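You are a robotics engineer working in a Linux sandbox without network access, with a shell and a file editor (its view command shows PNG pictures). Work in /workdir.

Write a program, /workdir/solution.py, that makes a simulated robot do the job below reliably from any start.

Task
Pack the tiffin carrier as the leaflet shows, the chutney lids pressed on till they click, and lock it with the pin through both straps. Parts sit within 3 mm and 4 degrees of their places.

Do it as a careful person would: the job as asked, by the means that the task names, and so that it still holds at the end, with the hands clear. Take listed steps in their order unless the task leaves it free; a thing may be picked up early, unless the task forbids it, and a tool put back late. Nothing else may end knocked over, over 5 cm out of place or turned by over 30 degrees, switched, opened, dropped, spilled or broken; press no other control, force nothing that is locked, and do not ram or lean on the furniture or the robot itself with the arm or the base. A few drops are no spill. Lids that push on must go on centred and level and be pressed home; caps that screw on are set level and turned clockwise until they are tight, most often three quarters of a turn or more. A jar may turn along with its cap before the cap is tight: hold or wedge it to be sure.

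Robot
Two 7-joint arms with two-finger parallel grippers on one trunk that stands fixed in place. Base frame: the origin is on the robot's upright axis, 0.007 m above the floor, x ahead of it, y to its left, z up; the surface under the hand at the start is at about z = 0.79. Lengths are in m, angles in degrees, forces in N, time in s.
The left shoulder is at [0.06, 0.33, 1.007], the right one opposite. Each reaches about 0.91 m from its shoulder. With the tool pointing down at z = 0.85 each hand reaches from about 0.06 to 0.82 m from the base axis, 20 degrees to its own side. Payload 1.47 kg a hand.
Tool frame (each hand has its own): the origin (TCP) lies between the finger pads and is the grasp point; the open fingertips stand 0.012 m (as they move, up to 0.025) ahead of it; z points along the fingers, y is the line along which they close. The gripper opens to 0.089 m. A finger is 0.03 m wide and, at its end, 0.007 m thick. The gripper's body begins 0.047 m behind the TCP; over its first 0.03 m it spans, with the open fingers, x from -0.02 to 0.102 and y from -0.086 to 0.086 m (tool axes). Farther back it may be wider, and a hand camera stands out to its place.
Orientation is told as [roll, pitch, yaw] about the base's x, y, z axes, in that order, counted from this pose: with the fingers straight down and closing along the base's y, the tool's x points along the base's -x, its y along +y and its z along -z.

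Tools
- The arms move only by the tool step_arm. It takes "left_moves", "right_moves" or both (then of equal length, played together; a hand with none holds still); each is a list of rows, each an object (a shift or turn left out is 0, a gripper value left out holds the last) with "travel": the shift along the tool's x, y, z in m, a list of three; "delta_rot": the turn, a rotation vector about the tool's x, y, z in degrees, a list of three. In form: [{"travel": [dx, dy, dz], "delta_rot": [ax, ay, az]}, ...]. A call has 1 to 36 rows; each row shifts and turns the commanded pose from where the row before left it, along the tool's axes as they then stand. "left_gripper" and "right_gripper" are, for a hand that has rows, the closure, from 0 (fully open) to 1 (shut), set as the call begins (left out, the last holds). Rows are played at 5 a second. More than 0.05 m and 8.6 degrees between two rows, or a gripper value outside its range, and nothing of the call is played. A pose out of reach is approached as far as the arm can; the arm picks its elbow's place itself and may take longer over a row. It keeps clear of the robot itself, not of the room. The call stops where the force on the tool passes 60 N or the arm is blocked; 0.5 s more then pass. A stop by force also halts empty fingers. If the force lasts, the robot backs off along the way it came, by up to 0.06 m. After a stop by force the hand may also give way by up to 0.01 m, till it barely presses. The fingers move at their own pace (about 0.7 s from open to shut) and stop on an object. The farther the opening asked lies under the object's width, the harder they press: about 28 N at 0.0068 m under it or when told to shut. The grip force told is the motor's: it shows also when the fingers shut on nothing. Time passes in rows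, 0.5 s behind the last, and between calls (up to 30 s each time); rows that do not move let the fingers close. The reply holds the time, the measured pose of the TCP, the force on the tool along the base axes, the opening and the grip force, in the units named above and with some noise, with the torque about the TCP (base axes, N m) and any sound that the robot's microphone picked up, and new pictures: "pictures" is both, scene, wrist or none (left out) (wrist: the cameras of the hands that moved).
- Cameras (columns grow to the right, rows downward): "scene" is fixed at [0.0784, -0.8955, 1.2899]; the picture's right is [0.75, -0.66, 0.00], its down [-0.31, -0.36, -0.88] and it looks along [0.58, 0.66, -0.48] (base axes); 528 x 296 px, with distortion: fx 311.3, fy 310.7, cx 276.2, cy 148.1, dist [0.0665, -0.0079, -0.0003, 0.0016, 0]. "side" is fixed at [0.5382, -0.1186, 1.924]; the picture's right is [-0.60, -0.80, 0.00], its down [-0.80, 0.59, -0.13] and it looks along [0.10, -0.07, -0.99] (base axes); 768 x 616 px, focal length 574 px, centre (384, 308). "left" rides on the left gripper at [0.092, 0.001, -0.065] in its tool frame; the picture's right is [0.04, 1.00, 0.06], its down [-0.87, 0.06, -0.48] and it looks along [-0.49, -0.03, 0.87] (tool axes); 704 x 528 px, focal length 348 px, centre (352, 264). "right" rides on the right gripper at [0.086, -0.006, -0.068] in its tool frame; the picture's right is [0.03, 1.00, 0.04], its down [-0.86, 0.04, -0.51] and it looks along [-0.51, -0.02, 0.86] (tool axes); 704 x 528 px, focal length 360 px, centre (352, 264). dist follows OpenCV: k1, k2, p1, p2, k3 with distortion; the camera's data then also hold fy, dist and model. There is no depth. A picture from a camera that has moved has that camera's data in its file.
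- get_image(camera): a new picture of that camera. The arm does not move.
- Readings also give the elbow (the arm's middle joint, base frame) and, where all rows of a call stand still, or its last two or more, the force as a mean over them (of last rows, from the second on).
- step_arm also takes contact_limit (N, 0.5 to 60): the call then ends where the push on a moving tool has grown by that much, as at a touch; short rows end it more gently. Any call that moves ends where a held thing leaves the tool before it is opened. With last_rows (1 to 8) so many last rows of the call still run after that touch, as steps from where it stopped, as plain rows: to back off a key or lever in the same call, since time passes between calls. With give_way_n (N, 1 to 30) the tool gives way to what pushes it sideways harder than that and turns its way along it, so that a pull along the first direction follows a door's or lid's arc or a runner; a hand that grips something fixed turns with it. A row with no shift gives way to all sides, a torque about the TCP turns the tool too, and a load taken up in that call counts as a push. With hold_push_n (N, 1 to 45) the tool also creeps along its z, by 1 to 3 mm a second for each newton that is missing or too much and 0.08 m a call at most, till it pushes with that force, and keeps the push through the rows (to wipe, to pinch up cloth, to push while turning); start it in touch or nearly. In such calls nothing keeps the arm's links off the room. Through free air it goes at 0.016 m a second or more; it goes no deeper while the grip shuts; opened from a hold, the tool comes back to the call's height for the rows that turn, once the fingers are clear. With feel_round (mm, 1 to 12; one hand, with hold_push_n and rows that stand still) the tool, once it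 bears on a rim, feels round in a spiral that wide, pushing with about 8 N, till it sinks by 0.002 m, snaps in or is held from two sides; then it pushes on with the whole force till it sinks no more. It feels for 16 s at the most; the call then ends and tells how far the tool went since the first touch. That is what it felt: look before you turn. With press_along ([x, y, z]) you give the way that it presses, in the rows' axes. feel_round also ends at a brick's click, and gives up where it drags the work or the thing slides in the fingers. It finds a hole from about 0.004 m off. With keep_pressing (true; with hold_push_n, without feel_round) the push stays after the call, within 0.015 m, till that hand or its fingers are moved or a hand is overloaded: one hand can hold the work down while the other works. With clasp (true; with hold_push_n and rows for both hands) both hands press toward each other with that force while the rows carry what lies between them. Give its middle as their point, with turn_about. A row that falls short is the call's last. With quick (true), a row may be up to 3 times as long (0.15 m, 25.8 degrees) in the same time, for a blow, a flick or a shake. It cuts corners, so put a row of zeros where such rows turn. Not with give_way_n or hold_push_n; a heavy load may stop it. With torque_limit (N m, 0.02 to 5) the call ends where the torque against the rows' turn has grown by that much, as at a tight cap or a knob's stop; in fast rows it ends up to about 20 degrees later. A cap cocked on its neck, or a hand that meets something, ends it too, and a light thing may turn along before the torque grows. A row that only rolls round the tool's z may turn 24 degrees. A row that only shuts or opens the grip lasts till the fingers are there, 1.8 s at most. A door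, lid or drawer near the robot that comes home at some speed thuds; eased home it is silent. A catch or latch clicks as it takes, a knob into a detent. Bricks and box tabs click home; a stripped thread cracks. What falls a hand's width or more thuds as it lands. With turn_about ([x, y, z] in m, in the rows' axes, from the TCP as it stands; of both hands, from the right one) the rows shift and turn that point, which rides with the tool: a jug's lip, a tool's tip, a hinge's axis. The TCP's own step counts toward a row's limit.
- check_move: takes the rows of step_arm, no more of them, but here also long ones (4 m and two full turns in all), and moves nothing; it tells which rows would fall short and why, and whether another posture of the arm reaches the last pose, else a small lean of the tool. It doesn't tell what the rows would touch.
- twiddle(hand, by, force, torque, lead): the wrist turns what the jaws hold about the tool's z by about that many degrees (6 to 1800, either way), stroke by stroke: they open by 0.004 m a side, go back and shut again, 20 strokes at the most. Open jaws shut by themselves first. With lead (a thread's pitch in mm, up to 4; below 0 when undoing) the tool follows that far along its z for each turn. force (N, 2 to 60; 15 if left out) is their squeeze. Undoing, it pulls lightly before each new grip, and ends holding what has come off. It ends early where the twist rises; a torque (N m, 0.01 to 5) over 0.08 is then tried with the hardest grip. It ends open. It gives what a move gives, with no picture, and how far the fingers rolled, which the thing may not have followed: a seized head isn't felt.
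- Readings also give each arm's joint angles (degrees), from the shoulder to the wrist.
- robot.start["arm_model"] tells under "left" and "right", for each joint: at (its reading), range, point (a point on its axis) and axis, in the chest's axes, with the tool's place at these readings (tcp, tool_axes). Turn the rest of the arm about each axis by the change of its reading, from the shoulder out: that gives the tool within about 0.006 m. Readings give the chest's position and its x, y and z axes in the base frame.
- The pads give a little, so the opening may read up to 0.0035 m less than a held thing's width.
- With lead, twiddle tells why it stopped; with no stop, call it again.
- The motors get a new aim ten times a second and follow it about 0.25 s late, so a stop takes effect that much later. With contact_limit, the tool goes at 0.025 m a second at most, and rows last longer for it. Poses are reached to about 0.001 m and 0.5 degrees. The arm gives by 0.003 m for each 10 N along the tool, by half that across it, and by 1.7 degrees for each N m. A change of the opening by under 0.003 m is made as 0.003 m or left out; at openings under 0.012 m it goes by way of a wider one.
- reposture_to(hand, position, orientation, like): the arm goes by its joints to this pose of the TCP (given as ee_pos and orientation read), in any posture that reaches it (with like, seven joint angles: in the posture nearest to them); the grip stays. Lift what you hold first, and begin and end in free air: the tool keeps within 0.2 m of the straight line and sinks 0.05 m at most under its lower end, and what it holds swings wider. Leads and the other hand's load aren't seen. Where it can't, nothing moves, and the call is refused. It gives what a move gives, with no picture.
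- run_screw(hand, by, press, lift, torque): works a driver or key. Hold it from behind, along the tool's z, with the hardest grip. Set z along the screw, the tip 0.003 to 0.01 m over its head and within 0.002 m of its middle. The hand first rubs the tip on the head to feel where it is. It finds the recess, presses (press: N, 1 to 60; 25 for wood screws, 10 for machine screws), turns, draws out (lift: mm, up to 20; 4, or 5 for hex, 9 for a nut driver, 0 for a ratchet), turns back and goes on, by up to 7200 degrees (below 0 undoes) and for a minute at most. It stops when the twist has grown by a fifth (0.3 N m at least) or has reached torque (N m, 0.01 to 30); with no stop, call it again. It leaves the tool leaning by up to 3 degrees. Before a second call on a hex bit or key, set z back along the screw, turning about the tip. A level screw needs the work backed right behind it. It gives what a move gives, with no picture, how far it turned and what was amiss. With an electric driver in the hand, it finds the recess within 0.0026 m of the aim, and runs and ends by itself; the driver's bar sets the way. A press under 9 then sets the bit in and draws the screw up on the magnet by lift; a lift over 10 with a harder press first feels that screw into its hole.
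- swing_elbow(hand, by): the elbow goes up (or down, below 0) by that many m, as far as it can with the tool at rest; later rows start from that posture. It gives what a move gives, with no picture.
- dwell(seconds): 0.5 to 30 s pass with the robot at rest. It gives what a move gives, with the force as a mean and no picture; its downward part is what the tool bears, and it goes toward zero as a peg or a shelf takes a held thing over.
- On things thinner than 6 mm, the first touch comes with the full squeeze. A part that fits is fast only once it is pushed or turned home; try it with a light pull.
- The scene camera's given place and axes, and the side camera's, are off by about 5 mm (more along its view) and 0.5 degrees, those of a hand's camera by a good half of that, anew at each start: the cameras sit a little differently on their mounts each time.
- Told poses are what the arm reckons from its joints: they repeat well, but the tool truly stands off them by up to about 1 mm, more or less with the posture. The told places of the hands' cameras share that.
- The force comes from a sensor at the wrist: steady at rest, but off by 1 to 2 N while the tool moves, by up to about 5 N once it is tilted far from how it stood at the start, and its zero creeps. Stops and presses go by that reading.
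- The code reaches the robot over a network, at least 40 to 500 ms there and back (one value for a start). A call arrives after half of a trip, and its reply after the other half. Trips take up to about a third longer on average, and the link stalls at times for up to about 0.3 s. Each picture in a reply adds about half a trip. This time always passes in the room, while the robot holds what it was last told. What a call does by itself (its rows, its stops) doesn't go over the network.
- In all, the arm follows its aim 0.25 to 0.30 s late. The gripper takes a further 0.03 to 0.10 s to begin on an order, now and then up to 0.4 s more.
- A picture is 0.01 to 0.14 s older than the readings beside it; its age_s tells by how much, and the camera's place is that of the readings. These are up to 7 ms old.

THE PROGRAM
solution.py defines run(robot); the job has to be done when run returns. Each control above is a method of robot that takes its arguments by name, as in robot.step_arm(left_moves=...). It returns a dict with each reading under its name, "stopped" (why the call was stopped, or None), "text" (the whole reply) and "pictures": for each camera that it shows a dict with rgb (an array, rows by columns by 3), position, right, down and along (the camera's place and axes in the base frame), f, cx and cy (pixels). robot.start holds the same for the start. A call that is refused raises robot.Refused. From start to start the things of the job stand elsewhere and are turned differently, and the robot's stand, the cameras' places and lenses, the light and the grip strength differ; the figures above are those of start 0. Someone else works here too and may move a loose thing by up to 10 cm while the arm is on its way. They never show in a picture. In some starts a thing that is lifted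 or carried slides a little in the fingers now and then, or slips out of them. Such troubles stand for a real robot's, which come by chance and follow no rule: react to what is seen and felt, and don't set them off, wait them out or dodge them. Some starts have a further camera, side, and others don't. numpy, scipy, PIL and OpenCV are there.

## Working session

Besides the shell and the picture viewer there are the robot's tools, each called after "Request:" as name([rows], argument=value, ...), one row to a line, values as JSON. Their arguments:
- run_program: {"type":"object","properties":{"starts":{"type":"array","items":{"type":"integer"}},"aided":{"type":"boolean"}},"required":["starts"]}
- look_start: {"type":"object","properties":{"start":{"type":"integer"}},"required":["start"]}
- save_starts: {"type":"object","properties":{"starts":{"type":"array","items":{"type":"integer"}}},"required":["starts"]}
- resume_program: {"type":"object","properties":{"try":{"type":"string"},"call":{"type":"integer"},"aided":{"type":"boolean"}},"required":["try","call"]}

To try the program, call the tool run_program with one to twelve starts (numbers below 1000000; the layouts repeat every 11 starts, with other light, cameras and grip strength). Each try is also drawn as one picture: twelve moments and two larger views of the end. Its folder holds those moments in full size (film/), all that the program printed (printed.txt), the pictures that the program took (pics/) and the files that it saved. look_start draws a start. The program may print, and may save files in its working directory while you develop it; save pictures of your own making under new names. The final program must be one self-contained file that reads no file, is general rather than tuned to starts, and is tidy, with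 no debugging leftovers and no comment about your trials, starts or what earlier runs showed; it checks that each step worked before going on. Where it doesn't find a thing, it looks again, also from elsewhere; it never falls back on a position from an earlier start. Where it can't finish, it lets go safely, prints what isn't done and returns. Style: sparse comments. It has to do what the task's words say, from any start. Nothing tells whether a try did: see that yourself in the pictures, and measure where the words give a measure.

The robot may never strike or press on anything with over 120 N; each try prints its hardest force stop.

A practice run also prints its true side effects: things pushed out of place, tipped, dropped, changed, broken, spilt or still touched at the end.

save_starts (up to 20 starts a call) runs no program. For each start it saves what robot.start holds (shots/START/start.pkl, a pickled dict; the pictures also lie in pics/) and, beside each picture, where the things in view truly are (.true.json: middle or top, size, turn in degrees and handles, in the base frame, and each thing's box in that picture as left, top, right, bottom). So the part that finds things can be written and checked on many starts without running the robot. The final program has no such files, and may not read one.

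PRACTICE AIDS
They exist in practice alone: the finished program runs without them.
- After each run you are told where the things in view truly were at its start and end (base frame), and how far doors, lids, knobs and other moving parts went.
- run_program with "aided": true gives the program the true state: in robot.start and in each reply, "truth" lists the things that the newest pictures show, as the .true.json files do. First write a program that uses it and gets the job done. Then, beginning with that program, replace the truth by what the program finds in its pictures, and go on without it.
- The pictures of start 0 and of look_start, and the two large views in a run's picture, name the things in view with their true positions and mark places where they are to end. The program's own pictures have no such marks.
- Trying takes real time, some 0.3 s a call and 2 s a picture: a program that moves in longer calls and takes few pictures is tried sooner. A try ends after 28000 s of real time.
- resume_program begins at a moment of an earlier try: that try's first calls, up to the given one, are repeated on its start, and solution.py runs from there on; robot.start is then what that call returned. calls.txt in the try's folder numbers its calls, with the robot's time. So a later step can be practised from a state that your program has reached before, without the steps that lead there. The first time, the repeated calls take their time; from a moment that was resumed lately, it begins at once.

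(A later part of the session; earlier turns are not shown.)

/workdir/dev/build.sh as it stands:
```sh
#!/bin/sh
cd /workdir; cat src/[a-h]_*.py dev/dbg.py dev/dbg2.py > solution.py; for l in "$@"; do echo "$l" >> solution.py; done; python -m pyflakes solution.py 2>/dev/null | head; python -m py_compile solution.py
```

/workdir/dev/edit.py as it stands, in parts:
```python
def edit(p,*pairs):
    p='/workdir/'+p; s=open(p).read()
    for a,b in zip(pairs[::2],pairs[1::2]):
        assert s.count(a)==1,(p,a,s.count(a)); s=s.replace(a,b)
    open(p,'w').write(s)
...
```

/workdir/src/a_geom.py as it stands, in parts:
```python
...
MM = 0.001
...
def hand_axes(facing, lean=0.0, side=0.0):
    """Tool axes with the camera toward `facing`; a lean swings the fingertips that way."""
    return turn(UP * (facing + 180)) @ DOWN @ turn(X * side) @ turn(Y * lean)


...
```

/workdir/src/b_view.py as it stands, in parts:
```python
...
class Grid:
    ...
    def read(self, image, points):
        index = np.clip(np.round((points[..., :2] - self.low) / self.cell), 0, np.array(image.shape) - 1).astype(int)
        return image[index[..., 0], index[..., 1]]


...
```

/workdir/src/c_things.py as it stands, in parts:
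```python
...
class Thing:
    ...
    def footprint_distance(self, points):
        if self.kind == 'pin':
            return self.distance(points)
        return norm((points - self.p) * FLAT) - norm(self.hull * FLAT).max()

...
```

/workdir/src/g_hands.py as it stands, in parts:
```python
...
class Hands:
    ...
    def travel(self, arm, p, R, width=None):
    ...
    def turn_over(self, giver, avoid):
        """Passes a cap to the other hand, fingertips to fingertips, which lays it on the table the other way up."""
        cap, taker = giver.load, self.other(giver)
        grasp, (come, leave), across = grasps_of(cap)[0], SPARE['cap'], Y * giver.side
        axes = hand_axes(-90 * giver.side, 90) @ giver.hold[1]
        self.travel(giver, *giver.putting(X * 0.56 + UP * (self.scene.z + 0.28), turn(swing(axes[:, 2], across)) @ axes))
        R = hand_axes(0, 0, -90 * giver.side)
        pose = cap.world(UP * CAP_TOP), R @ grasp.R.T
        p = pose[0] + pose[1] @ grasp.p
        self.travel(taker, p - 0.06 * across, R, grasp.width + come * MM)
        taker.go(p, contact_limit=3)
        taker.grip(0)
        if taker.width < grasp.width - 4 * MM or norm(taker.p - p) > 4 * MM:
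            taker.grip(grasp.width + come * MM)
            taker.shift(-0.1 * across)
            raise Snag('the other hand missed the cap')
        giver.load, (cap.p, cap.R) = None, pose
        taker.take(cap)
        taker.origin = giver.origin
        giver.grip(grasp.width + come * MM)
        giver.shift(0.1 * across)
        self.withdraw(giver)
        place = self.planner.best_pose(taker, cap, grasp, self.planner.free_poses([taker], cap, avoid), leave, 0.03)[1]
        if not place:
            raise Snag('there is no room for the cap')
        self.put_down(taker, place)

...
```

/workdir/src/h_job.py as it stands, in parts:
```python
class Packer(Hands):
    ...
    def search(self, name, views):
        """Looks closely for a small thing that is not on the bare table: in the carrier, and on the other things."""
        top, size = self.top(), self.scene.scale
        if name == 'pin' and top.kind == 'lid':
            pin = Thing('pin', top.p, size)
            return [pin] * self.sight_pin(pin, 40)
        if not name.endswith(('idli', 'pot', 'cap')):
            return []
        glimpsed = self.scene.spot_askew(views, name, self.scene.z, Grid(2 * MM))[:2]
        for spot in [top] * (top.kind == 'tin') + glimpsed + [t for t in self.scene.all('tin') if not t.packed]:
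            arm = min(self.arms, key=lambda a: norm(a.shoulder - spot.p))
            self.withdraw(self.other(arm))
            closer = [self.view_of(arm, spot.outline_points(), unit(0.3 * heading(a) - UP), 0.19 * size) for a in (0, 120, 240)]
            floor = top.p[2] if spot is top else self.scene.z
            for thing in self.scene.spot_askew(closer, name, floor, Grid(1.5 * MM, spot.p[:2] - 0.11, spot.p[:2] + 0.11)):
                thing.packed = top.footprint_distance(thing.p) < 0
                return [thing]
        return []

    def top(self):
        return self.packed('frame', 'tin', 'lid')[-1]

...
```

```bash
cd /workdir && cat src/c_things.py src/d_arm.py
```

```text
# Outlines of the round parts: (radius, height) in mm at scale 1.
PROFILE = {
    'ring': [(59, 0)],
    'tin': [(59.45, 44.3)],
    'lid': [(59.45, 5)],
    'frame': [(59.15, 7.2)],
    'pot': [(20.9, 23.9)],
    'cap': [(24.4, 0.7), (24.6, 8), (24.35, 10.1)],
    'dish': [(81.7, 17.8)],
    'idli': [(20.5, 4.2), (22, 9.3), (21.85, 12.1), (20.5, 13.8)],
}
STRAP_IN, STRAP_OUT, STRAP_HALF, STRAP_TOP = 61, 64, 11.3, 110.3
HOLE_HEIGHT, HOLE_PLAY = 97.2, 1.4
HANDLE_HEIGHT, CAP_TOP = 39.5, 10.7
PIN_HEAD, PIN_TIP = 13, 158
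LEAF = 3.7
# The edges of a wide open finger as the hand's camera sees them: from, to and outward, in the tool frame.
FINGER_EDGES = np.array([((15.45, 51.85, -3), (15.45, 51.85, 9), (1, 1, 0)), ((14.9, 47.8, 10.4), (14.9, 50.5, 10.4), (1, 0, 1)),
                         ((-12, 44.25, 10.15), (11, 44.25, 10.15), (0, -1, 1)),
                         ((-14.75, 44.65, -22), (-14.75, 44.65, 7), (-1, -1, 0))])
# The room that they take: rings (inner radius, outer radius, top) and boxes (from x, to x, half width, top).
RINGS = {
    'tin': [(56, 59, 44.5), (51, 59, 7.5)],
    'lid': [(-59, 59, 6), (-35, 35, 10)],
    'frame': [(-59, 59, 7.2)],
    'pot': [(-21.5, 21.5, 24)],
    'cap': [(-25, 25, 10.7)],
    'dish': [(66.5, 82, 7), (69.5, 82, 11), (72.5, 82, 19.3)],
    'idli': [(-22, 22, 15), (-17, 17, 19.7)],
}
BOXES = {
    'lid': [(-35, 35, 7, 46)],
    'frame': [(STRAP_IN, STRAP_OUT, STRAP_HALF, STRAP_TOP), (-STRAP_OUT, -STRAP_IN, STRAP_HALF, STRAP_TOP)],
    'pin': [(-PIN_TIP, 0, 3.5, 3.5), (-PIN_HEAD, PIN_HEAD, 7, 7)],
}


def lathe_outline(profile, eye):
    """The silhouette of a turned shape as points, tangents and outward directions."""
    r, z = np.transpose(profile)
    out = heading(np.arange(0, 360, np.clip(norm(eye - UP * z[0]) / r[0], 1.5, 5)))
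    spread = (r - (out @ eye)[:, None]) / np.maximum(eye[2] - z, 1)
    k = spread.argmax(1)
    return out * r[k, None] + UP * z[k, None], np.cross(UP, out), out


def line_outline(a, b, out, count):
    points = a + (b - a) * ((np.arange(count) + 0.5) / count)[:, None]
    return points, np.tile(b - a, (count, 1)), np.tile(out, (count, 1))


def rod_outlines(a, b, radius, eye, count):
    out = unit(np.cross(b - a, eye - a))
    return [line_outline(a + k * radius * out, b + k * radius * out, k * out, count) for k in (-1, 1)]


def box_outlines(box, eye, spacing):
    """The edges of an upright box that are seen against the background, its foot left out."""
    lines = []
    for axis, i, j in itertools.product(range(3), (0, 1), (0, 1)):
        u, v = (axis + 1) % 3, (axis + 2) % 3
        ends, out = np.array(box, float), np.zeros(3)
        ends[:, u], ends[:, v], out[u], out[v] = box[i][u], box[j][v], 2 * i - 1, 2 * j - 1
        facing = (eye - ends[0]) * out > 0
        if facing[u] != facing[v] and out[2] >= 0:
            lines.append(line_outline(*ends, out, 1 + int(norm(ends[1] - ends[0]) / spacing)))
    return lines


def hull_of(kind):
    """Points all round a part, in its own axes."""
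    points = [heading(np.arange(0, 360, 15)) * r + UP * z for _, r, top in RINGS.get(kind, []) for z in (0, top)]
    for a, b, half, top in BOXES.get(kind, []):
        low = -top if kind == 'pin' else 0
        points.append(list(itertools.product(np.linspace(a, b, 2 + (b - a) // 15), (-half, half), (low, top / 2, top))))
    return np.concatenate(points + [np.zeros((1, 3))])


def outside(a, b):
    return np.hypot(np.maximum(a, 0), np.maximum(b, 0)) + np.minimum(np.maximum(a, b), 0)


def joined(lines):
    return [np.concatenate(part) for part in zip(*lines)]


class Thing:
    """A part with its pose: p is the middle of its foot."""

    def __init__(self, kind, p, scale, yaw=0.0, cue='solid'):
        self.kind, self.p, self.scale, self.cue = kind, np.array(p, float), scale, cue
        self.R = turn(UP * yaw)
        self.name = cue + ' pot' if kind == 'pot' else kind
        self.filled, self.packed = 0.0, False
        self.hull = hull_of(kind) * scale * MM

    @property
    def yaw(self):
        return bearing(self.R[:, 0])

    def world(self, points):
        return self.p + np.asarray(points, float) @ self.R.T * self.scale * MM

    def local(self, points):
        return (points - self.p) @ self.R / (self.scale * MM)

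    def outline_points(self):
        return self.hull @ self.R.T + self.p

    def distance(self, points):
        """From points to the thing, taken as solid all the way down."""
        x, y, z = np.moveaxis(self.local(points), -1, 0)
        r = np.hypot(x, y)
        pieces = [(np.maximum(a - r, r - b), z - top) for a, b, top in RINGS.get(self.kind, [])]
        pieces += [(outside(np.maximum(a - x, x - b), abs(y) - half), z - top) for a, b, half, top in BOXES.get(self.kind, [])]
        return np.min([outside(*piece) for piece in pieces], 0) * self.scale * MM

    def footprint_distance(self, points):
        if self.kind == 'pin':
            return self.distance(points)
        return norm((points - self.p) * FLAT) - norm(self.hull * FLAT).max()

    def outlines(self, view):
        eye = self.local(view.eye)
        if self.kind == 'fingers':
            return [(joined([line_outline(*edge * [1, side, 1], 8) for edge in FINGER_EDGES for side in (-1, 1)]), 'dim')]
        if self.kind == 'pin':
            head = rod_outlines(-X * PIN_HEAD, X * PIN_HEAD, 6.5, eye, 14)
            end = X * (PIN_HEAD - 0.6) + UP * 6 * np.sign(PIN_HEAD - eye[0])
            head.append(line_outline(end - 2 * Y, end + 2 * Y, X, 6))
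            point = -X * (PIN_TIP + 0.5)
            tip = [line_outline(point + 1.3 * k * Y, point + 8 * X + 2.7 * k * Y, k * Y, 6) for k in (-1, 1)]
            tip.append(line_outline(point - Y / 2, point + Y / 2, -X, 12))
            shaft = rod_outlines(-X * 18, X * (12 - PIN_TIP), 2.7, eye, 40)
            # Over the lid, steel lies on steel.
            return [(joined(head), 'dark'), (joined(tip if self.packed else shaft + tip), 'solid')]
        glare = 0.3 * (self.cue == 'any' and self.kind in ('cap', 'idli'))
        parts = [(lathe_outline(np.subtract(PROFILE[self.kind], (glare, 0)), eye), self.cue)]
        if self.kind == 'tin' and self.cue == 'any':
            outer, inner, floor = (lathe_outline([ring], eye) for ring in ((59, 45), (56, 45), (52.5, 4)))
            open_to_view = norm((floor[0] + (eye - floor[0]) * 41 / (eye[2] - 4)) * FLAT) < 55
            parts = [(joined([outer, inner, [part[open_to_view] for part in floor]]), 'any')]
        if self.kind == 'lid':
            # On the carrier, the tins lie behind its near edge.
            rim = [part[(parts[0][0][2] @ eye < 59) | (not self.packed)] for part in parts[0][0]]
            ends = [UP * HANDLE_HEIGHT + k * X * 19 for k in (-1, 1)]
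            parts = [(rim, self.cue), (joined(rod_outlines(*ends, 6.5, eye, 14)), 'dark')]
        if self.kind == 'frame':
            straps = [line for a, b, half, top in BOXES['frame']
                      for line in box_outlines([[a, -half, max(25, self.filled + 2)], [b, half, top]], eye, 2)]
            # Only their inner faces can be told from the table by colour; the outer ones mirror it.
            parts = parts * (not self.filled) + [(joined(straps), 'solid' if self.filled and norm(eye[:2]) < 60 else 'any')]
        return parts

    def traced(self, view):
        """Each outline as points, their normals in the picture, the px per m across them, and its cue."""
        for (points, tangent, out), cue in self.outlines(view):
            points = self.world(points)
            across = unit(np.cross(tangent @ self.R.T, points - view.eye))
            across *= np.sign(np.sum(across * (out @ self.R.T), 1))[:, None]
            normal = across @ view.axes[:, :2]
            gain = view.f / np.maximum((points - view.eye) @ view.axes[:, 2], 0.01) / np.maximum(norm(normal), 0.01)
            yield points, unit(normal), across * gain[:, None], cue

    def contrast(self, views, shifts=np.zeros((1, 3)), which=slice(None)):
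        """How well the outlines match the views with the thing shifted by each of these."""
        total, count = 0.0, 0.0
        for view in views:
            for points, normal, gain, cue in list(self.traced(view))[which]:
                uv, gap = view.project(points + shifts[:, None]), normal * np.maximum(1.8, 1.3 * MM * norm(gain))[:, None]
                seen = sample(view.clear, uv) > 0.99
                total, count = total + np.sum(seen * view.differ(uv - gap, uv + gap, cue), 1), count + seen.sum(1)
        return total / np.maximum(count, 35)

    def seek(self, views, span, reluctance=3):
        """Jumps to the best match within `span` mm, sideways."""
        shifts = Grid(1.5 * MM, [-span * MM] * 2, [span * MM] * 2).points(0).reshape(-1, 3)
        shifts = shifts[norm(shifts) <= span * MM]
        self.p = self.p + shifts[np.argmax(self.contrast(views, shifts) - reluctance * norm(shifts))]

    def spin(self, views, yaws):
        """Takes the turn at which its handle, straps or shaft match best; returns the match."""
        scores = []
        for yaw in yaws:
            self.R = turn(UP * yaw)
            scores.append(self.contrast(views, which=slice(-1, None))[0])
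        self.R = turn(UP * yaws[np.argmax(scores)])
        return max(scores)

    def measure(self, view, reach):
        """Outline points in view, px per m across the outline, px to the edge found, its quality."""
        rows = [np.zeros((0, 8))]
        for points, normal, gain, cue in self.traced(view):
            uv = view.project(points)
            seen = (sample(view.clear, uv) > 0.99) | (self.kind == 'fingers')
            if seen.any():
                span = max(2.0, reach * np.median(norm(gain[seen])))
                rows.append(np.c_[(points[seen], gain[seen]) + view.edges(uv[seen], normal[seen], span, cue)])
        rows = np.concatenate(rows)
        return rows[:, :3], rows[:, 3:6], rows[:, 6], rows[:, 7]

    def fit(self, views, reach, shift=(20, 20, 0), twist=(0, 0, 0), about=None):
        """Fits the pose to the views and returns the share of the outline found.

        It may change by about `shift` mm and `twist` degrees, along the axes and round the point of `about`.
        """
        sigma, total = np.r_[np.multiply(shift, MM), np.radians(twist)] / 2, np.zeros(6)
        pivot, axes = about or (self.p, np.eye(3))
        for span in np.r_[np.geomspace(reach, 1.2, 5), 1.2]:
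            points, gain, offset, quality = map(np.concatenate, zip(*(self.measure(v, span * MM) for v in views)))
            if len(points) < 15:
                return 0.0
            step = robust_solve(np.c_[gain @ axes, np.cross(points - pivot, gain) @ axes], offset, quality, sigma, -total,
                                0.7 + span * MM * np.median(norm(gain)) / 3)
            spin, total = turn(np.degrees(axes @ step[3:])), total + step
            self.p, self.R = pivot + axes @ step[:3] + spin @ (self.p - pivot), spin @ self.R
            pivot = pivot + axes @ step[:3]
        return float(np.mean((quality > 0.25) & (abs(offset) < 1 + 0.4 * MM * norm(gain))))


def robust_solve(J, offset, quality, sigma, pull, tolerance):
    """Least squares with outliers damped; the prior draws the answer to `pull` within `sigma`."""
    x = np.zeros(len(sigma))
    A = J * sigma
    for width in np.geomspace(max(tolerance, 1.5 * np.median(abs(offset))), tolerance, 6):
        w = quality / (1 + ((offset - A @ x) / width) ** 2) ** 2
        x = np.linalg.solve(A.T @ (A * w[:, None]) + np.eye(len(x)), A.T @ (w * offset) + pull / np.maximum(sigma, 1e-12))
    return x * sigma


def calibrate(views, rings):
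    """Adjusts the rings and the cameras' errors till all the views agree, also with the open fingers in them."""
    lenses = list({id(v.lens): v.lens for v in views}.values())
    base = 9 * len(lenses)
    spread = np.r_[np.array([2.5, 2.5, 5]) * MM, [0.005] * 3, [MM] * 3] / 4
    sigma = np.r_[np.tile(spread, len(lenses)), np.tile([0.02, 0.02, 0.02, 0.2], len(rings))]
    for reach in (14, 9, 5, 3, 2, 1.5):
        rows = []
        for view in views:
            fingers = Thing('fingers', view.p, 1)
            fingers.R = view.R
            for k, thing in enumerate(rings + [fingers] * (view.width > OPEN - 0.5 * MM and reach < 4)):
                points, gain, offset, quality = thing.measure(view, reach * MM)
                J, i = np.zeros((len(points), len(sigma))), 9 * lenses.index(view.lens)
                J[:, i:i + 6] = -np.c_[gain @ view.axes, np.cross(points - view.eye, gain) @ view.axes]
                if thing is not fingers:
                    J[:, i + 6:i + 9] = -gain
                    J[:, base + 4 * k:base + 4 * k + 4] = np.c_[gain, np.sum(gain * (points - thing.p), 1) / thing.scale]
                rows.append(np.c_[J, offset, quality])
        rows = np.concatenate(rows)
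        pull = np.r_[-np.concatenate([lens.error for lens in lenses]), np.zeros(4 * len(rings))]
        step = robust_solve(rows[:, :-2], rows[:, -2], rows[:, -1], sigma, pull, 0.7 + reach / 4)
        for lens, change in zip(lenses, step[:base].reshape(-1, 9)):
            lens.error += change
        for ring, change in zip(rings, step[base:].reshape(-1, 4)):
            ring.p, ring.scale = ring.p + change[:3], ring.scale + change[3]
        for view in views:
            view.refresh()


class Snag(Exception):
    """A step did not go as planned; it may be tried again after a fresh look."""


def facing_and_tilt(R):
    tilt = swing(-UP, R[:, 2])
    return bearing(turn(-tilt) @ R[:, 0]), tilt


class Arm:
    def __init__(self, robot, readings, name):
        self.robot, self.readings, self.name = robot, readings, name
        self.side = 1 if name == 'left' else -1
        self.shoulder = np.array(readings['chest position']) + [0.06, 0.33 * self.side, 0]
        self.lens = Lens()
        self.load, self.hold, self.gripped, self.origin = None, None, None, None
        self.heard = ''
        self.view = None
        self.aim = self.p, self.R

    @property
    def p(self):
        return self.readings[self.name + '_ee_pos'] + self.lens.error[6:]

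    @property
    def R(self):
        return Rotation.from_euler('xyz', self.readings[self.name + '_orientation'], degrees=True).as_matrix() @ DOWN

    @property
    def width(self):
        return self.readings[self.name + '_gripper_width']

    @property
    def squeeze(self):
        return self.readings[self.name + '_grasp_force']

    @property
    def force(self):
        return np.array(self.readings.get(self.name + '_mean force') or self.readings[self.name + '_wrist_force'], float)

    @property
    def moment(self):
        return np.array(self.readings[self.name + '_moment'], float)

    @property
    def holding(self):
        return bool(self.load) and self.width > 0.5 * self.gripped[0] and self.squeeze > 0.3 * self.gripped[1]

    @property
    def wound(self):
        """How far the shoulder has turned away from the plain, elbow-up posture."""
        return abs(self.readings[self.name + '_joint angles'][0] + self.side * self.azimuth(self.p, self.R))

    @property
    def clicked(self):
        return 'snap' in self.heard or 'click' in self.heard

    def slack(self, p, R):
        """How far a pose lies inside the arm's reach."""
        wrist = p - 0.247 * R[:, 2] - self.shoulder
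        along = wrist @ R[:, 2]
        return 0.649 - np.hypot(along, np.sqrt(np.maximum(norm(wrist) ** 2 - along ** 2, 0)) - 0.076)

    def azimuth(self, p, R):
        return bearing(p - 0.247 * R[:, 2] - self.shoulder)

    def twist(self, p, R):
        """The turn of the last joint from its middle; it cannot pass 180."""
        return wrap(facing_and_tilt(R)[0] - self.azimuth(p, R))

    def within_reach(self, p, R):
        for _ in range(40):
            short = 0.008 - self.slack(p, R)
            if short < 0.5 * MM:
                break
            p = p - short * heading(self.azimuth(p, R))
        return p

    def line(self, start, goal, step=0.04, angle=8.0):
        """Poses along a straight line, turning the way that the last joint allows."""
        (a, b), tilts = ([self.azimuth(*e) + self.twist(*e) for e in (start, goal)],
                         [facing_and_tilt(e[1])[1] for e in (start, goal)])
        sweep = 1.1 * abs(b - a) + norm(tilts[1] - tilts[0])
        count = max(1, math.ceil(norm(goal[0] - start[0]) / step), math.ceil(sweep / angle))
        return [(start[0] + (goal[0] - start[0]) * f, turn(tilts[0] + (tilts[1] - tilts[0]) * f) @ hand_axes(a + (b - a) * f))
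                for f in np.arange(1, count + 1) / count]

    def note(self, reply):
        self.readings.pop(self.name + '_mean force', None)
        self.readings.update(reply)
        self.heard += str(reply.get('heard') or '')
        if self.load:
            self.load.p, self.load.R = self.p + self.R @ self.hold[0], self.R @ self.hold[1]

    def take(self, thing):
        """From now on the thing rides with the tool, as it stands now."""
        if thing is not self.load:
            self.gripped, self.origin = (self.width, self.squeeze), (thing.p, thing.R)
        self.load, self.hold = thing, (self.R.T @ (thing.p - self.p), self.R.T @ thing.R)

    def putting(self, p, R, rise=0.0):
        """The tool pose that puts the load at this pose, or `rise` above it."""
        axes = R @ self.hold[1].T
        return p - axes @ self.hold[0] + UP * rise, axes

    def play(self, poses, width=None, rest=0, pressing=False, **options):
        """Moves through the poses; returns why it stopped early, or None."""
        (p, R), rows, stopped = self.aim, [], None
        for p1, R1 in poses:
            count = max(1, math.ceil(norm(p1 - p) / 0.049), math.ceil(norm(turn_of(R.T @ R1)) / 8.5))
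            shift, spin = (p1 - p) / count, turn_of(R.T @ R1) / count
            for _ in range(count):
                rows.append({'travel': (R.T @ shift).tolist(), 'delta_rot': spin.tolist()})
                p, R = p + shift, R @ turn(spin)
        rows += [{'travel': [0, 0, 0]}] * rest
        if width is not None:
            options[self.name + '_gripper'] = float(np.clip(1 - width / OPEN, 0, 1))
        while rows and not stopped:
            self.note(self.robot.step_arm(**{self.name + '_moves': rows[:36]}, **options))
            rows, stopped = rows[36:], self.readings['stopped']
        # Rows add to the pose last commanded, which the readings only hint at.
        trust = min(0.25 + 4 * norm(p - self.aim[0]), 0.8) if norm(self.p - p) < 3 * MM else 1
        trust = 1 if stopped else 0 if pressing else trust
        self.aim = p + trust * (self.p - p), turn(trust * turn_of(self.R @ R.T)) @ R
        if self.load and not self.holding:
            # The fingers may yet close on it again.
            self.note(self.robot.dwell(seconds=1.5))
            raise Snag('the %s slipped in the fingers' % self.load.kind)
        if poses and 'left the tool' in (stopped or ''):
            gaps = [norm(p - self.p) + norm(turn_of(R @ self.R.T)) / 300 for p, R in poses]
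            return self.play(poses[np.argmin(gaps):], width, rest, pressing, **options)
        return stopped

    def go(self, p, R=None, step=0.04, **options):
        return self.play(self.line(self.aim, (p, self.aim[1] if R is None else R), step), **options)

    def shift(self, by, **options):
        return self.go(self.aim[0] + by, **options)

    def grip(self, width):
        self.play([], width, rest=1)

    def look(self):
        self.play([], rest=1, pictures='wrist')
        self.view = View(self.readings['pictures'][self.name], self.lens, self.p, self.R, self.width)
        return self.view

    def chain(self, angles):
        """The tool's pose and the joints' points and axes at these joint angles."""
        model, chest = self.robot.start['arm_model'][self.name], self.robot.start['chest position']
        R, shift, points, axes = np.array(self.robot.start['chest axes'], float).T, np.array(chest, float), [], []
        for point, axis, change in zip(np.array(model['point']), unit(np.array(model['axis'])), angles - model['at']):
            points.append(R @ point + shift)
            axes.append(R @ axis)
            R = R @ turn(axis * change)
            shift = points[-1] - R @ point
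        return R @ model['tcp'] + shift, R @ np.transpose(model['tool_axes']), np.array(points), np.array(axes)

    def unwind(self, p, R):
        """Goes to a pose with the elbow up and the last joint near its middle."""
        angles = np.array([-self.side * self.azimuth(p, R), 0, 0, 90, 0, 70, 0])
        for _ in range(80):
            p1, R1, points, axes = self.chain(angles)
            J = np.vstack([np.cross(axes, p1 - points).T, 0.3 * axes.T])
            miss = np.r_[p - p1, 0.3 * np.radians(turn_of(R @ R1.T))]
            change = np.degrees(J.T @ np.linalg.solve(J @ J.T + 1e-4 * np.eye(6), miss))
            angles += change / max(1, abs(change).max() / 10)
        orientation = Rotation.from_matrix(R @ DOWN).as_euler('xyz', degrees=True)
        self.note(self.robot.reposture_to(hand=self.name, position=p.tolist(), orientation=orientation.tolist(),
                                          like=angles.tolist()))
        self.aim = self.p, self.R
```

```bash
cd /workdir && cat dev/edit.py && python - <<'E'
exec(open('dev/edit.py').read())
edit('src/g_hands.py', "R = hand_axes(0, 0, -90 * giver.side)", "R = hand_axes(0, 0, 90 * giver.side)")
E
dev/build.sh "MOST_SNAGS = 5" "RESUME='/workdir/runs/022_start69/state253.pkl'" "STOP_AT=9" "SKIP_LOOK=False"; ls runs | tail -3; sed -n 255,264p runs/022_start69/calls.txt | cut -c1-150
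```

```text
def edit(p,*pairs):
    p='/workdir/'+p; s=open(p).read()
    for a,b in zip(pairs[::2],pairs[1::2]):
        assert s.count(a)==1,(p,a,s.count(a)); s=s.replace(a,b)
    open(p,'w').write(s)
def between(p,a,b,new):
    p='/workdir/'+p; s=open(p).read(); i=s.index(a); j=s.index(b,i) if b else len(s)
    open(p,'w').write(s[:i]+new+s[j:])
022_start76
022_start77
022_start78
255 584.4 s step_arm
256 586.2 s step_arm
257 587.1 s step_arm
258 588.6 s step_arm
259 590.2 s step_arm
260 591.0 s step_arm
261 593.6 s step_arm
262 595.6 s dwell
263 596.6 s step_arm
264 598.0 s step_arm
```

Request:
resume_program(try="022_start69", call=262, aided=true)

```text
start 69: the program ran to its end; ended at 667 s after 38 calls; force stops 0; side effects: none; picture: runs/023_start69/film.png
truly, at the start (base frame, m): tiffin frame middle [0.71, -0.216, 0.847], turned -95.0 degrees; tiffin tin middle [0.563, -0.045, 0.807], turned 160.0 degrees; tiffin tin middle [0.75, -0.053, 0.807], turned 155.0 degrees; idli middle [0.686, 0.21, 0.797], turned 124.0 degrees; idli middle [0.625, 0.262, 0.797], turned -81.0 degrees; idli middle [0.622, 0.19, 0.797], turned 80.0 degrees; mint chutney pot middle [0.595, -0.439, 0.795], turned 145.0 degrees; tomato chutney pot middle [0.551, -0.563, 0.795], turned -160.0 degrees; tiffin lid middle [0.516, -0.23, 0.808], turned -67.0 degrees; locking pin middle [0.708, -0.471, 0.787], turned -145.0 degrees; chutney pot lid middle [0.484, -0.359, 0.787], turned -161.0 degrees; chutney pot lid middle [0.463, -0.476, 0.787], turned 139.0 degrees
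truly, at the end (base frame, m): tiffin frame middle [0.591, 0.0, 0.847], turned -88.0 degrees; tiffin tin middle [0.592, 0.001, 0.861], turned 159.0 degrees; tiffin tin middle [0.592, 0.0, 0.813], turned 167.0 degrees; idli middle [0.575, 0.028, 0.802], turned -160.0 degrees; idli middle [0.625, 0.001, 0.802], turned 166.0 degrees; idli middle [0.576, -0.03, 0.802], turned -88.0 degrees; mint chutney pot middle [0.56, 0.0, 0.853], turned -156.0 degrees; tomato chutney pot middle [0.624, 0.001, 0.853], turned -158.0 degrees; tiffin lid middle [0.516, -0.23, 0.808], turned -67.0 degrees; locking pin middle [0.708, -0.471, 0.787], turned -145.0 degrees; chutney pot lid middle [0.535, -0.303, 0.793], turned -121.0 degrees; chutney pot lid middle [0.463, -0.476, 0.787], turned 139.0 degrees
 in g
    try: r = f(self, *a, **k)
             ~^^^^^^^^^^^^^^^
  File "solution.py", line 1224, in pick
    opening = grasp.width + SPARE[thing.kind][thing.packed] * MM
                            ~~~~~~~~~~~~~~~~~^^^^^^^^^^^^^^
TypeError: tuple indices must be integers or slices, not numpy.bool
```

```bash
cd /workdir && python - <<'E'
exec(open('dev/edit.py').read())
edit('src/h_job.py', "thing.packed = top.footprint_distance(thing.p) < 0", "thing.packed = bool(top.footprint_distance(thing.p) < 0)")
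E
dev/build.sh "MOST_SNAGS = 5" "RESUME='/workdir/runs/022_start69/state253.pkl'" "STOP_AT=9" "SKIP_LOOK=False"; grep -v "^ *[0-9]* *step_arm" runs/023_start69/log.txt | cut -c1-200 | head -30
```

```text
  [1] look v000 left
  [2] look v001 right
> free_hands [2]
  [3] t598 l n1 [0.4003 0.4603 1.2199] err [0. 0. 0.] 0.0 F [ 0.2 -0.3  0.4] M [0.02 0.04 0.02] w 18.0/0.0 q7 -22,-32,-0,111,2,82,-7   
  [4] t600 r n3 [ 0.5154 -0.2383  0.9808] err [-0.3 -0.2  0.2] 0.1 F [0.4 0.  0.1] M [0.02 0.05 0.01] w 0.0/20.0 q7 14,-2,-3,117,0,65,-12   
  [5] t604 r n17 [ 0.4011 -0.4598  1.221 ] err [1.1 0.2 1. ] 0.2 F [ 0.4 -0.3 -0.1] M [ 0.    0.04 -0.02] w 0.0/19.7 q7 -0,-33,-13,110,-8,82,2   
  [6] UNWIND right 0
> look_round [6] 0
  [7] t607 l n10 [0.4397 0.5205 1.2201] err [-0.3  0.5  0.1] 0.2 F [ 0.6 -0.3  1. ] M [0.04 0.11 0.03] w 14.0/0.1 q7 -13,-38,-17,126,14,50,-35   
  [8] look v002 left
  [9] t611 l n10 [0.6602 0.3794 1.2008] err [ 0.2 -0.6  0.8] 0.1 F [0.3 0.1 0.2] M [-0.01  0.04 -0.01] w 14.0/0.0 q7 -7,9,1,76,2,71,-6   
  [10] look v003 left
  [11] t615 l n12 [0.6198 0.0603 1.1999] err [-0.2  0.3 -0.1] 0.3 F [ 0.5 -0.2  0.9] M [0.04 0.11 0.  ] w 14.0/0.1 q7 14,11,16,75,-10,68,16   
  [12] look v004 left
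  [13] t618 l n9 [0.4501 0.1596 1.2203] err [ 0.1 -0.4  0.3] 0.5 F [ 0.  -0.1  0.6] M [ 0.02  0.12 -0.01] w 14.0/0.0 q7 13,-40,11,130,-5,45,17   
  [14] look v005 left
  [15] t622 l n11 [0.401  0.4596 1.2195] err [ 1.  -0.4 -0.5] 0.3 F [ 0.1 -0.2  0.5] M [0.02 0.01 0.01] w 14.0/0.1 q7 2,-34,-14,111,-9,82,3   
  [16] UNWIND left 2
  [17] t626 r n10 [ 0.4391 -0.5203  1.221 ] err [-0.9 -0.3  1. ] 0.2 F [ 0.8 -0.1 -0.2] M [0.04 0.02 0.  ] w 14.0/0.1 q7 -12,-38,-17,127,14,50,-35   
  [18] look v006 right
  [19] t629 r n10 [ 0.66   -0.3805  1.2002] err [-0.  -0.5  0.2] 0.1 F [ 0.8  0.1 -0.3] M [0.03 0.08 0.  ] w 14.0/0.0 q7 -6,9,1,76,2,71,-6   
  [20] look v007 right
  [21] t633 r n12 [ 0.6207 -0.06    1.2005] err [0.7 0.  0.5] 0.2 F [ 0.4  0.  -0.1] M [0.03 0.05 0.02] w 14.0/0.1 q7 15,12,15,74,-10,69,16   
  [22] look v008 right
  [23] t636 r n9 [ 0.45   -0.1599  1.2192] err [-0.   0.1 -0.8] 0.3 F [ 0.  -0.3 -0.2] M [0.04 0.05 0.  ] w 14.0/0.0 q7 14,-40,10,130,-5,44,16   
  [24] look v009 right
> find_carrier [24] (  )
  [25] t644 r n13 [ 0.5376 -0.0046  1.0346] err [ 0.5 -0.6 -0.2] 0.4 F [ 0.6 -0.1 -0.4] M [0.03 0.03 0.01] w 14.0/0.0 q7 12,11,28,98,-16,62,44   
  [26] look v010 right
    down v010 [0.75, 0.75] play [0.4 0.5] top d [ 0.1 -1.1  0.1] tilt 0.0/0 frame 0.86 d [ 0.7 -0.6  0.1] yaw -88.3 -88.0 eye [  3.  16. 283.]
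```

Request:
resume_program(try="022_start69", call=262, aided=true)

```text
start 69: the program ran to its end; ended at 850 s after 142 calls; force stops 0; side effects: none; picture: runs/024_start69/film.png
truly, at the start (base frame, m): tiffin frame middle [0.71, -0.216, 0.847], turned -95.0 degrees; tiffin tin middle [0.563, -0.045, 0.807], turned 160.0 degrees; tiffin tin middle [0.75, -0.053, 0.807], turned 155.0 degrees; idli middle [0.686, 0.21, 0.797], turned 124.0 degrees; idli middle [0.625, 0.262, 0.797], turned -81.0 degrees; idli middle [0.622, 0.19, 0.797], turned 80.0 degrees; mint chutney pot middle [0.595, -0.439, 0.795], turned 145.0 degrees; tomato chutney pot middle [0.551, -0.563, 0.795], turned -160.0 degrees; tiffin lid middle [0.516, -0.23, 0.808], turned -67.0 degrees; locking pin middle [0.708, -0.471, 0.787], turned -145.0 degrees; chutney pot lid middle [0.484, -0.359, 0.787], turned -161.0 degrees; chutney pot lid middle [0.463, -0.476, 0.787], turned 139.0 degrees
truly, at the end (base frame, m): tiffin frame middle [0.591, 0.0, 0.847], turned -88.0 degrees; tiffin tin middle [0.592, 0.0, 0.861], turned 159.0 degrees; tiffin tin middle [0.592, 0.0, 0.813], turned 167.0 degrees; mint chutney pot middle [0.561, -0.002, 0.853], turned -156.0 degrees; tomato chutney pot middle [0.623, 0.001, 0.853], turned -158.0 degrees; tiffin lid middle [0.516, -0.23, 0.808], turned -68.0 degrees; locking pin middle [0.708, -0.471, 0.787], turned -145.0 degrees; chutney pot lid middle [0.623, 0.001, 0.865], turned 16.0 degrees; chutney pot lid middle [0.561, -0.002, 0.865], turned 141.0 degrees
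The carrier is packed and locked.
```

```bash
cd /workdir && grep -v "^  \[" runs/024_start69/log.txt | cut -c1-170 | sed -n 1,24p; dev/build.sh "MOST_SNAGS = 5" "RESUME='/workdir/runs/022_start72/state266.pkl'" "STOP_AT=9" "SKIP_LOOK=False"
```

```text
> free_hands [2]
> look_round [6] 0
> find_carrier [24] (  )
    down v010 [0.75, 0.75] play [-0.4  0.5] top d [-0.  -1.   0.1] tilt 0.0/0 frame 0.76 d [ 1.4 -0.5  0.1] yaw -87.7 -88.0 eye [  3.  15. 283.]
> search [26] cap (  )
< search (cap)
> bring_frame [38]
STATE 38 6
===== the lid of the red pot
> cap_pot [38] red pot
> set_aside [38] cap [ 0.5924 -0.0005  0.7806]
> pick [38] cap (right tilt14 ([ 0.535  -0.3027  0.7861] ))
    fit cap any 0.71 moved [0.5 0.  0. ] [0. 0. 0.] TRUTH d [-1.   1.8 -0.5] tilt 0.0/12 v017
    fit cap any 0.71 moved [-0.5 -1.   0. ] [0. 0. 0.] TRUTH d [-1.   1.8 -0.5] tilt 0.0/12 v017
    fit cap any 0.62 moved [-0.6  1.9  0. ] [0. 0. 0.] TRUTH d [-1.6  3.7 -0.5] tilt 0.0/12 v018
< pick right
> put_down [45] right ([ 0.63   -0.32    0.7806] )
    load cap [0.32, 0.59, 0.59, 0.59] moved(tool) [ 1.3 -0.   4.9] [-0. -0. -0.] TRUTH d [-1.4 -0.  -5.5] tilt 0.2/11 v019
< lower -0.0001
> pack [52] red pot [ 0.  26.5 48.2]
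> in_place [52] pot  1.9000
    down v020 [0.87, 0.87] play [-0.3  0.5] top d [ 0.1 -0.9  0.1] tilt 0.0/0 frame 0.76 d [ 1.4 -0.4  0.1] yaw -87.8 -88.0 eye [  4.  -1. 284.]
    fit pot red 1.00 moved [ 0.  -0.2  0. ] [0. 0. 0.] TRUTH d [ 0.7 -0.5  0.1] tilt 0.0/0 v020
< in_place True
```

Request:
resume_program(try="022_start72", call=283, aided=true)

```text
start 72: the program ran to its end; ended at 1722 s after 426 calls; force stops 0; side effects: none; picture: runs/025_start72/film.png
truly, at the start (base frame, m): tiffin frame middle [0.755, -0.191, 0.753], turned -112.0 degrees; tiffin tin middle [0.596, 0.001, 0.72], turned 178.0 degrees; tiffin tin middle [0.57, -0.218, 0.72], turned -179.0 degrees; idli middle [0.693, 0.196, 0.711], turned 54.0 degrees; idli middle [0.643, 0.234, 0.711], turned 10.0 degrees; idli middle [0.612, 0.185, 0.711], turned 51.0 degrees; mint chutney pot middle [0.592, -0.477, 0.71], turned 156.0 degrees; tomato chutney pot middle [0.609, -0.349, 0.71], turned -174.0 degrees; tiffin lid middle [0.758, 0.026, 0.721], turned -88.0 degrees; locking pin middle [0.746, -0.346, 0.703], turned -117.0 degrees; chutney pot lid middle [0.504, -0.377, 0.703], turned 165.0 degrees; chutney pot lid middle [0.5, -0.483, 0.703], turned 150.0 degrees
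truly, at the end (base frame, m): tiffin frame middle [0.592, 0.0, 0.753], turned -89.0 degrees; tiffin tin middle [0.593, 0.0, 0.765], turned -157.0 degrees; tiffin tin middle [0.592, 0.0, 0.725], turned -170.0 degrees; idli middle [0.577, 0.025, 0.716], turned 175.0 degrees; idli middle [0.579, -0.023, 0.716], turned -34.0 degrees; idli middle [0.62, 0.0, 0.716], turned -155.0 degrees; mint chutney pot middle [0.565, 0.0, 0.758], turned 157.0 degrees; tomato chutney pot middle [0.62, 0.001, 0.758], turned -139.0 degrees; tiffin lid middle [0.758, 0.026, 0.721], turned -88.0 degrees; locking pin middle [0.746, -0.346, 0.703], turned -117.0 degrees; chutney pot lid middle [0.527, -0.18, 0.703], turned -81.0 degrees; chutney pot lid middle [0.5, -0.483, 0.703], turned 150.0 degrees
Snag: the way is not clear
Snag: the way is not clear
Snag: the way is not clear
Snag: the way is not clear
Snag: the way is not clear
Not done: the lid of the red pot, the lid of the green pot, the check of the pots, the lid, the pin
```

```bash
cd /workdir && grep -v "^  \[" runs/025_start72/log.txt | cut -c1-170 | sed -n 4,48p; grep -A6 "> turn_over" runs/025_start72/log.txt | cut -c1-200 | head -8
```

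```text
    down v010 [0.89, 0.89] play [ 0.5 -0.4] top d [ 0.4 -0.3 -0.6] tilt 0.0/0 frame 1.00 d [-0.1  0.1 -0.2] yaw -89.5 -89.0 eye [  4. -14. 283.]
> search [26] cap (  )
< search (cap)
> bring_frame [32]
STATE 32 6
===== the lid of the red pot
> cap_pot [32] red pot
> set_aside [32] cap [0.5919 0.0001 0.6975]
> pick [32] cap (right tilt0 ([ 0.6174 -0.018   0.7719] ))
    fit cap any 0.94 moved [ 0.3 -0.1  0. ] [0. 0. 0.] TRUTH d [ 0.7 -0.1  2.3] tilt 0.0/180 v014
    fit cap any 0.94 moved [0.8 0.4 0. ] [0. 0. 0.] TRUTH d [ 0.7 -0.1  2.3] tilt 0.0/180 v014
    fit cap any 0.74 moved [ 0.3 -0.4  0. ] [0. 0. 0.] TRUTH d [ 1.  -0.5  2.3] tilt 0.0/180 v015
< pick right
> put_down [39] right ([ 0.53   -0.18    0.6975] )
    load cap [0.96, 0.96, 0.45, 0.42] moved(tool) [-0.1 -0.   1.2] [0.  0.1 0. ] TRUTH d [ 1.  -0.3  0.7] tilt 0.1/180 v016
< lower 0.0012
> pack [46] red pot [ 0.  26.5 48.2]
> in_place [46] pot  1.9000
    down v017 [0.8, 0.8] play [ 0.6 -0.8] top d [ 0.3 -0.5 -0.6] tilt 0.0/0 frame 0.97 d [-0.3  0.4 -0.2] yaw -89.6 -89.0 eye [  3.  19. 283.]
    fit pot red 1.00 moved [ 0.  -6.6  0. ] [0. 0. 0.] TRUTH d [-0.1 -0.  -0.3] tilt 0.0/0 v017
< in_place False
> pick [48] pot (left tilt7 ([ 0.6189 -0.007   0.7457] )) 0.0060
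    fit pot red 1.00 moved [ 0.3 -0.6  0. ] [0. 0. 0.] TRUTH d [ 0.3  0.8 -0.3] tilt 0.0/0 v018
    fit pot red 1.00 moved [-0.7 -0.1  0. ] [0. 0. 0.] TRUTH d [ 0.3  0.8 -0.3] tilt 0.0/0 v018
    fit pot red 1.00 moved [-0.1 -0.1  0. ] [0. 0. 0.] TRUTH d [ 0.2  0.8 -0.3] tilt 0.0/0 v019
< pick left
< lower -0.0002
> in_place [62] pot  2.1500
    down v020 [0.88, 0.88] play [ 0.8 -0.3] top d [ 0.7  0.3 -0.6] tilt 0.0/0 frame 0.95 d [-0.1  0.6 -0.2] yaw -89.8 -89.0 eye [ -8.   9. 331.]
    fit pot red 1.00 moved [ 0.6 -0.   0. ] [0. 0. 0.] TRUTH d [ 0.5  0.9 -0.3] tilt 0.0/0 v020
< in_place True
> set_cap [64] pot
> fetch [64] (cap cap)  0.0750
> pick [64] cap (right tilt0 ([ 0.53   -0.18    0.6975] )) 0.0120
    fit cap solid 0.96 moved [0.5 0.3 0. ] [0. 0. 0.] TRUTH d [-1.   0.3 -0.1] tilt 0.0/180 v021
    fit cap solid 0.96 moved [-0.5 -0.7  0. ] [0. 0. 0.] TRUTH d [-1.   0.3 -0.1] tilt 0.0/180 v021
    fit cap solid 0.99 moved [ 0.1 -0.4  0. ] [0. 0. 0.] TRUTH d [-0.9 -0.1 -0.1] tilt 0.0/180 v022
< pick right
    load cap [1.0, 0.94, 0.59, 0.6] moved(tool) [ 0.2  0.3 -0.5] [-0.  -0.2  0. ] TRUTH d [-0.7  0.1  1.1] tilt 0.2/180 v023
    fit tin solid 0.74 moved [-0.2  0.8  0. ] [0. 0. 0.] TRUTH d [ 0.5 -0.4 -0.6] tilt 0.0/0 v023
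    fit tin solid 0.74 moved [ 0.3 -0.2  0. ] [0. 0. 0.] TRUTH d [ 0.5 -0.4 -0.6] tilt 0.0/0 v023
    load cap [0.92, 0.86, 0.69, 0.64] moved(tool) [ 0.2 -0.1 -0.2] [ 0.  -0.1  0. ] TRUTH d [-0.5  0.1  0.8] tilt 0.3/180 v024
< fetch (right )
    fit pot red 1.00 moved [ 0.  -0.1  0. ] [0. 0. 0.] TRUTH d [ 0.3  0.1 -0.3] tilt 0.0/0 v024
< lower 0.0079
> turn_over [109] right [ 0.5917 -0.0001  0.6975]
  [111] t1022 r n37 [ 0.5599 -0.0225  0.9699] err [-0.1 -0.4 -0.1] 0.5 F [0.3 1.1 0.3] M [-0.06  0.01  0.04] w 49.7/28.1 q7 -54,73,81,118,38,32,-121   
< SNAG turn_over the way is not clear
< SNAG set_cap the way is not clear
< SNAG cap_pot the way is not clear
> free_hands [111]
  [112] t1024 l n1 [0.3997 0.4599 1.2201] err [0. 0. 0.] 0.6 F [ 0.1 -0.5  0.1] M [0.06 0.   0.02] w 48.0/0.0 q7 -21,-32,-1,111,2,82,-7   
--
```

```bash
cd /workdir && python - <<'E'
exec(open('dev/edit.py').read())
edit('src/g_hands.py', """        self.travel(taker, p - 0.06 * across, R, grasp.width + come * MM)
""", """        self.scene.things.remove(cap)
        self.travel(taker, p - 0.06 * across, R, grasp.width + come * MM)
""")
E
grep -n "STATE\|> turn_over\|> set_cap" runs/025_start72/log.txt | head -5; head -3 runs/025_start72/calls.txt;  wc -l runs/025_start72/calls.txt; ls runs/025_start72/*.pkl | grep state; dev/build.sh "MOST_SNAGS = 3" "RESUME='/workdir/runs/022_start72/state266.pkl'" "STOP_AT=9" "SKIP_LOOK=False"
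```

```text
40:STATE 32 6
99:> set_cap [64] pot
171:> turn_over [109] right [ 0.5917 -0.0001  0.6975]
215:STATE 143 6
225:> set_cap [145] pot
1 1.2 s step_arm
2 2.9 s step_arm
3 7.5 s reposture_to
709 runs/025_start72/calls.txt
runs/025_start72/state143.pkl
runs/025_start72/state218.pkl
runs/025_start72/state294.pkl
runs/025_start72/state32.pkl
runs/025_start72/state370.pkl
```

```bash
cd /workdir && dev/build.sh "MOST_SNAGS = 3" "RESUME='/workdir/runs/025_start72/state143.pkl'" "STOP_AT=9"
```

```text
(no output)
```

Request:
resume_program(try="025_start72", call=426, aided=true)

```text
start 72: the program ran to its end; ended at 1518 s after 181 calls; force stops 0; side effects: none; picture: runs/026_start72/film.png
truly, at the start (base frame, m): tiffin frame middle [0.755, -0.191, 0.753], turned -112.0 degrees; tiffin tin middle [0.596, 0.001, 0.72], turned 178.0 degrees; tiffin tin middle [0.57, -0.218, 0.72], turned -179.0 degrees; idli middle [0.693, 0.196, 0.711], turned 54.0 degrees; idli middle [0.643, 0.234, 0.711], turned 10.0 degrees; idli middle [0.612, 0.185, 0.711], turned 51.0 degrees; mint chutney pot middle [0.592, -0.477, 0.71], turned 156.0 degrees; tomato chutney pot middle [0.609, -0.349, 0.71], turned -174.0 degrees; tiffin lid middle [0.758, 0.026, 0.721], turned -88.0 degrees; locking pin middle [0.746, -0.346, 0.703], turned -117.0 degrees; chutney pot lid middle [0.504, -0.377, 0.703], turned 165.0 degrees; chutney pot lid middle [0.5, -0.483, 0.703], turned 150.0 degrees
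truly, at the end (base frame, m): tiffin frame middle [0.592, 0.0, 0.753], turned -89.0 degrees; tiffin tin middle [0.593, 0.0, 0.765], turned -157.0 degrees; tiffin tin middle [0.592, 0.0, 0.725], turned -170.0 degrees; mint chutney pot middle [0.565, 0.0, 0.758], turned 156.0 degrees; tomato chutney pot middle [0.619, 0.0, 0.758], turned -139.0 degrees; tiffin lid middle [0.758, 0.026, 0.721], turned -88.0 degrees; locking pin middle [0.746, -0.346, 0.703], turned -117.0 degrees; chutney pot lid middle [0.619, 0.0, 0.768], turned -14.0 degrees; chutney pot lid middle [0.565, 0.0, 0.768], turned 151.0 degrees
Snag: the cap slipped in the fingers
The carrier is packed and locked.
```

```bash
cd /workdir && grep -A34 "> turn_over" runs/026_start72/log.txt | cut -c1-190 | head -40; grep -c "> turn_over" runs/026_start72/log.txt
```

```text
> turn_over [45] right [ 0.5915 -0.0002  0.6975]
  [46] t1192 r n36 [ 0.5602 -0.0238  0.9698] err [ 0.2 -0.2 -0.4] 0.2 F [0.4 1.3 0.4] M [-0.09  0.01  0.07] w 48.0/28.4 q7 -55,81,84,120,23,28,-111   
  [47] t1198 l n23 [0.5601 0.0738 0.9764] err [-0.1  0.  -0.7] 0.3 F [-1.5 -1.6 -0.7] M [ 0.   -0.01  0.21] w 61.7/0.2 q7 0,25,1,115,91,89,-50   
  [48] t1201 l n2 [0.5604 0.0137 0.9772] err [ 0.2 -0.1  0.1] 0.1 F [-1.5 -1.5 -0.3] M [-0.03 -0.03  0.24] w 61.7/0.0 q7 5,26,5,114,96,82,-50 3  
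  [49] t1203 l n0 [0.5605 0.0141 0.9774]  F [-1.6 -1.4 -0.2] M [ 0.   -0.03  0.33] w 48.0/27.4 q7 4,26,5,114,96,82,-50   
  [50] t1204 r n0 [ 0.5602 -0.0238  0.9698]  F [0.4 1.2 0.1] M [-0.04  0.02  0.07] w 61.2/0.1 q7 -55,81,84,120,23,28,-111   
  [51] t1206 r n3 [ 0.5593 -0.1246  0.9702] err [-0.9 -0.8  0.3] 0.1 F [-0.4  1.4  0.3] M [-0.04  0.02 -0.03] w 61.2/0.1 q7 -69,79,82,120,20,41,-109   
  [52] t1214 r n35 [ 0.3993 -0.4598  1.2196] err [-0.7  0.2 -0.4] 0.3 F [-0.3  1.1  0.6] M [-0.15  0.06 -0.03] w 61.7/0.1 q7 -147,42,151,110,-26,88,18   
  [53] UNWIND right -147
> put_down [53] left ([0.65   0.41   0.6975] )
  [54] t1226 l n29 [0.6507 0.4087 0.7518] err [ 0.5 -1.  -0.7] 0.2 F [-0.  -1.   0.2] M [ 0.17 -0.04  0.  ] w 48.0/27.9 q7 18,46,-31,95,30,48,-26   
  [55] look v014 left
    load cap [1.0, 1.0, 0.67, 0.38] moved(tool) [ 0.3 -0.  -0.9] [-0.  -0.1  0.1] TRUTH d [-0.3  1.   0.1] tilt 0.3/0 v014
  [57] t1232 l n1 [0.6498 0.4104 0.7333] err [-0.1  0.7  0.6] 0.2 F [-0.2 -1.2  0.5] M [ 0.16 -0.01  0.  ] w 0.0/22.9 q7 18,48,-30,95,31,45,-27 2.5 RAISED 
< SNAG put_down the cap slipped in the fingers
< SNAG turn_over the cap slipped in the fingers
< SNAG set_cap the cap slipped in the fingers
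< SNAG cap_pot the cap slipped in the fingers
> free_hands [57]
  [58] t1234 l n0 [0.6498 0.4105 0.7333]  F [-0.  -1.   0.5] M [0.13 0.   0.  ] w 54.5/0.0 q7 18,47,-30,96,31,45,-27   
  [59] t1236 l n4 [0.6493 0.4107 0.7783] err [-0.5  0.2 -0. ] 0.1 F [ 0.2 -1.2 -0.3] M [ 0.16  0.02 -0.01] w 54.5/0.0 q7 19,42,-32,96,28,50,-25   
  [60] t1238 l n3 [0.6488 0.4108 0.8969] err [-0.5  0.1 -0.6] 0.0 F [-0.1 -1.1 -0.2] M [ 0.16 -0.03 -0.01] w 54.5/0.1 q7 21,32,-36,91,20,63,-21   
  [61] t1242 l n16 [0.401  0.4591 1.2202] err [ 1.  -0.9  0.2] 0.2 F [-0.6 -0.7  0. ] M [ 0.13 -0.02  0.03] w 54.5/0.0 q7 27,-39,-27,110,-22,86,15   
  [62] UNWIND left 27
  [63] t1245 r n1 [ 0.4014 -0.4607  1.2202] err [ 0.7 -0.7  0.1] 0.1 F [0.  1.7 0.5] M [-0.24  0.04 -0.06] w 61.2/0.0 q7 -22,-32,-0,111,2,82,-7   
> look_round [63] 1
  [64] t1248 l n10 [0.3995 0.5608 1.2192] err [-0.5  0.8 -0.8] 0.1 F [-0.1 -0.1  0.2] M [ 0.04 -0.06  0.03] w 14.4/0.1 q7 -13,-41,-23,126,13,54,-40   
  [65] look v015 left
  [66] t1253 l n10 [0.6204 0.42   1.1998] err [ 0.4  0.  -0.2] 0.2 F [ 0.1 -0.7 -0.2] M [ 0.08 -0.05  0.04] w 14.4/0.1 q7 -7,2,-4,85,5,70,-11   
  [67] look v016 left
  [68] t1257 l n10 [0.5807 0.1001 1.2017] err [0.7 0.1 1.7] 0.5 F [ 0.  -0.9  0.2] M [0.07 0.   0.02] w 14.4/0.1 q7 10,-0,15,89,-5,65,12   
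  [69] look v017 left
  [70] t1262 l n9 [0.4096 0.2004 1.2204] err [-0.4  0.4  0.4] 0.2 F [-0.7 -0.1  0. ] M [ 0.05 -0.02  0.07] w 14.4/0.0 q7 11,-51,8,136,-0,49,9   
  [71] look v018 left
  [72] t1267 l n11 [0.3994 0.4596 1.2197] err [-0.6 -0.4 -0.3] 0.1 F [ 0.1 -0.6  0.1] M [0.09 0.   0.03] w 14.4/0.1 q7 -1,-34,-13,111,-8,82,2   
1
```

```bash
cd /workdir && grep -n "things.remove(cap)" src/g_hands.py && dev/build.sh "MOST_SNAGS = 5" "RESUME='/workdir/runs/022_start72/state266.pkl'" "STOP_AT=9" "SKIP_LOOK=False"
```

```text
256:        self.scene.things.remove(cap)
```

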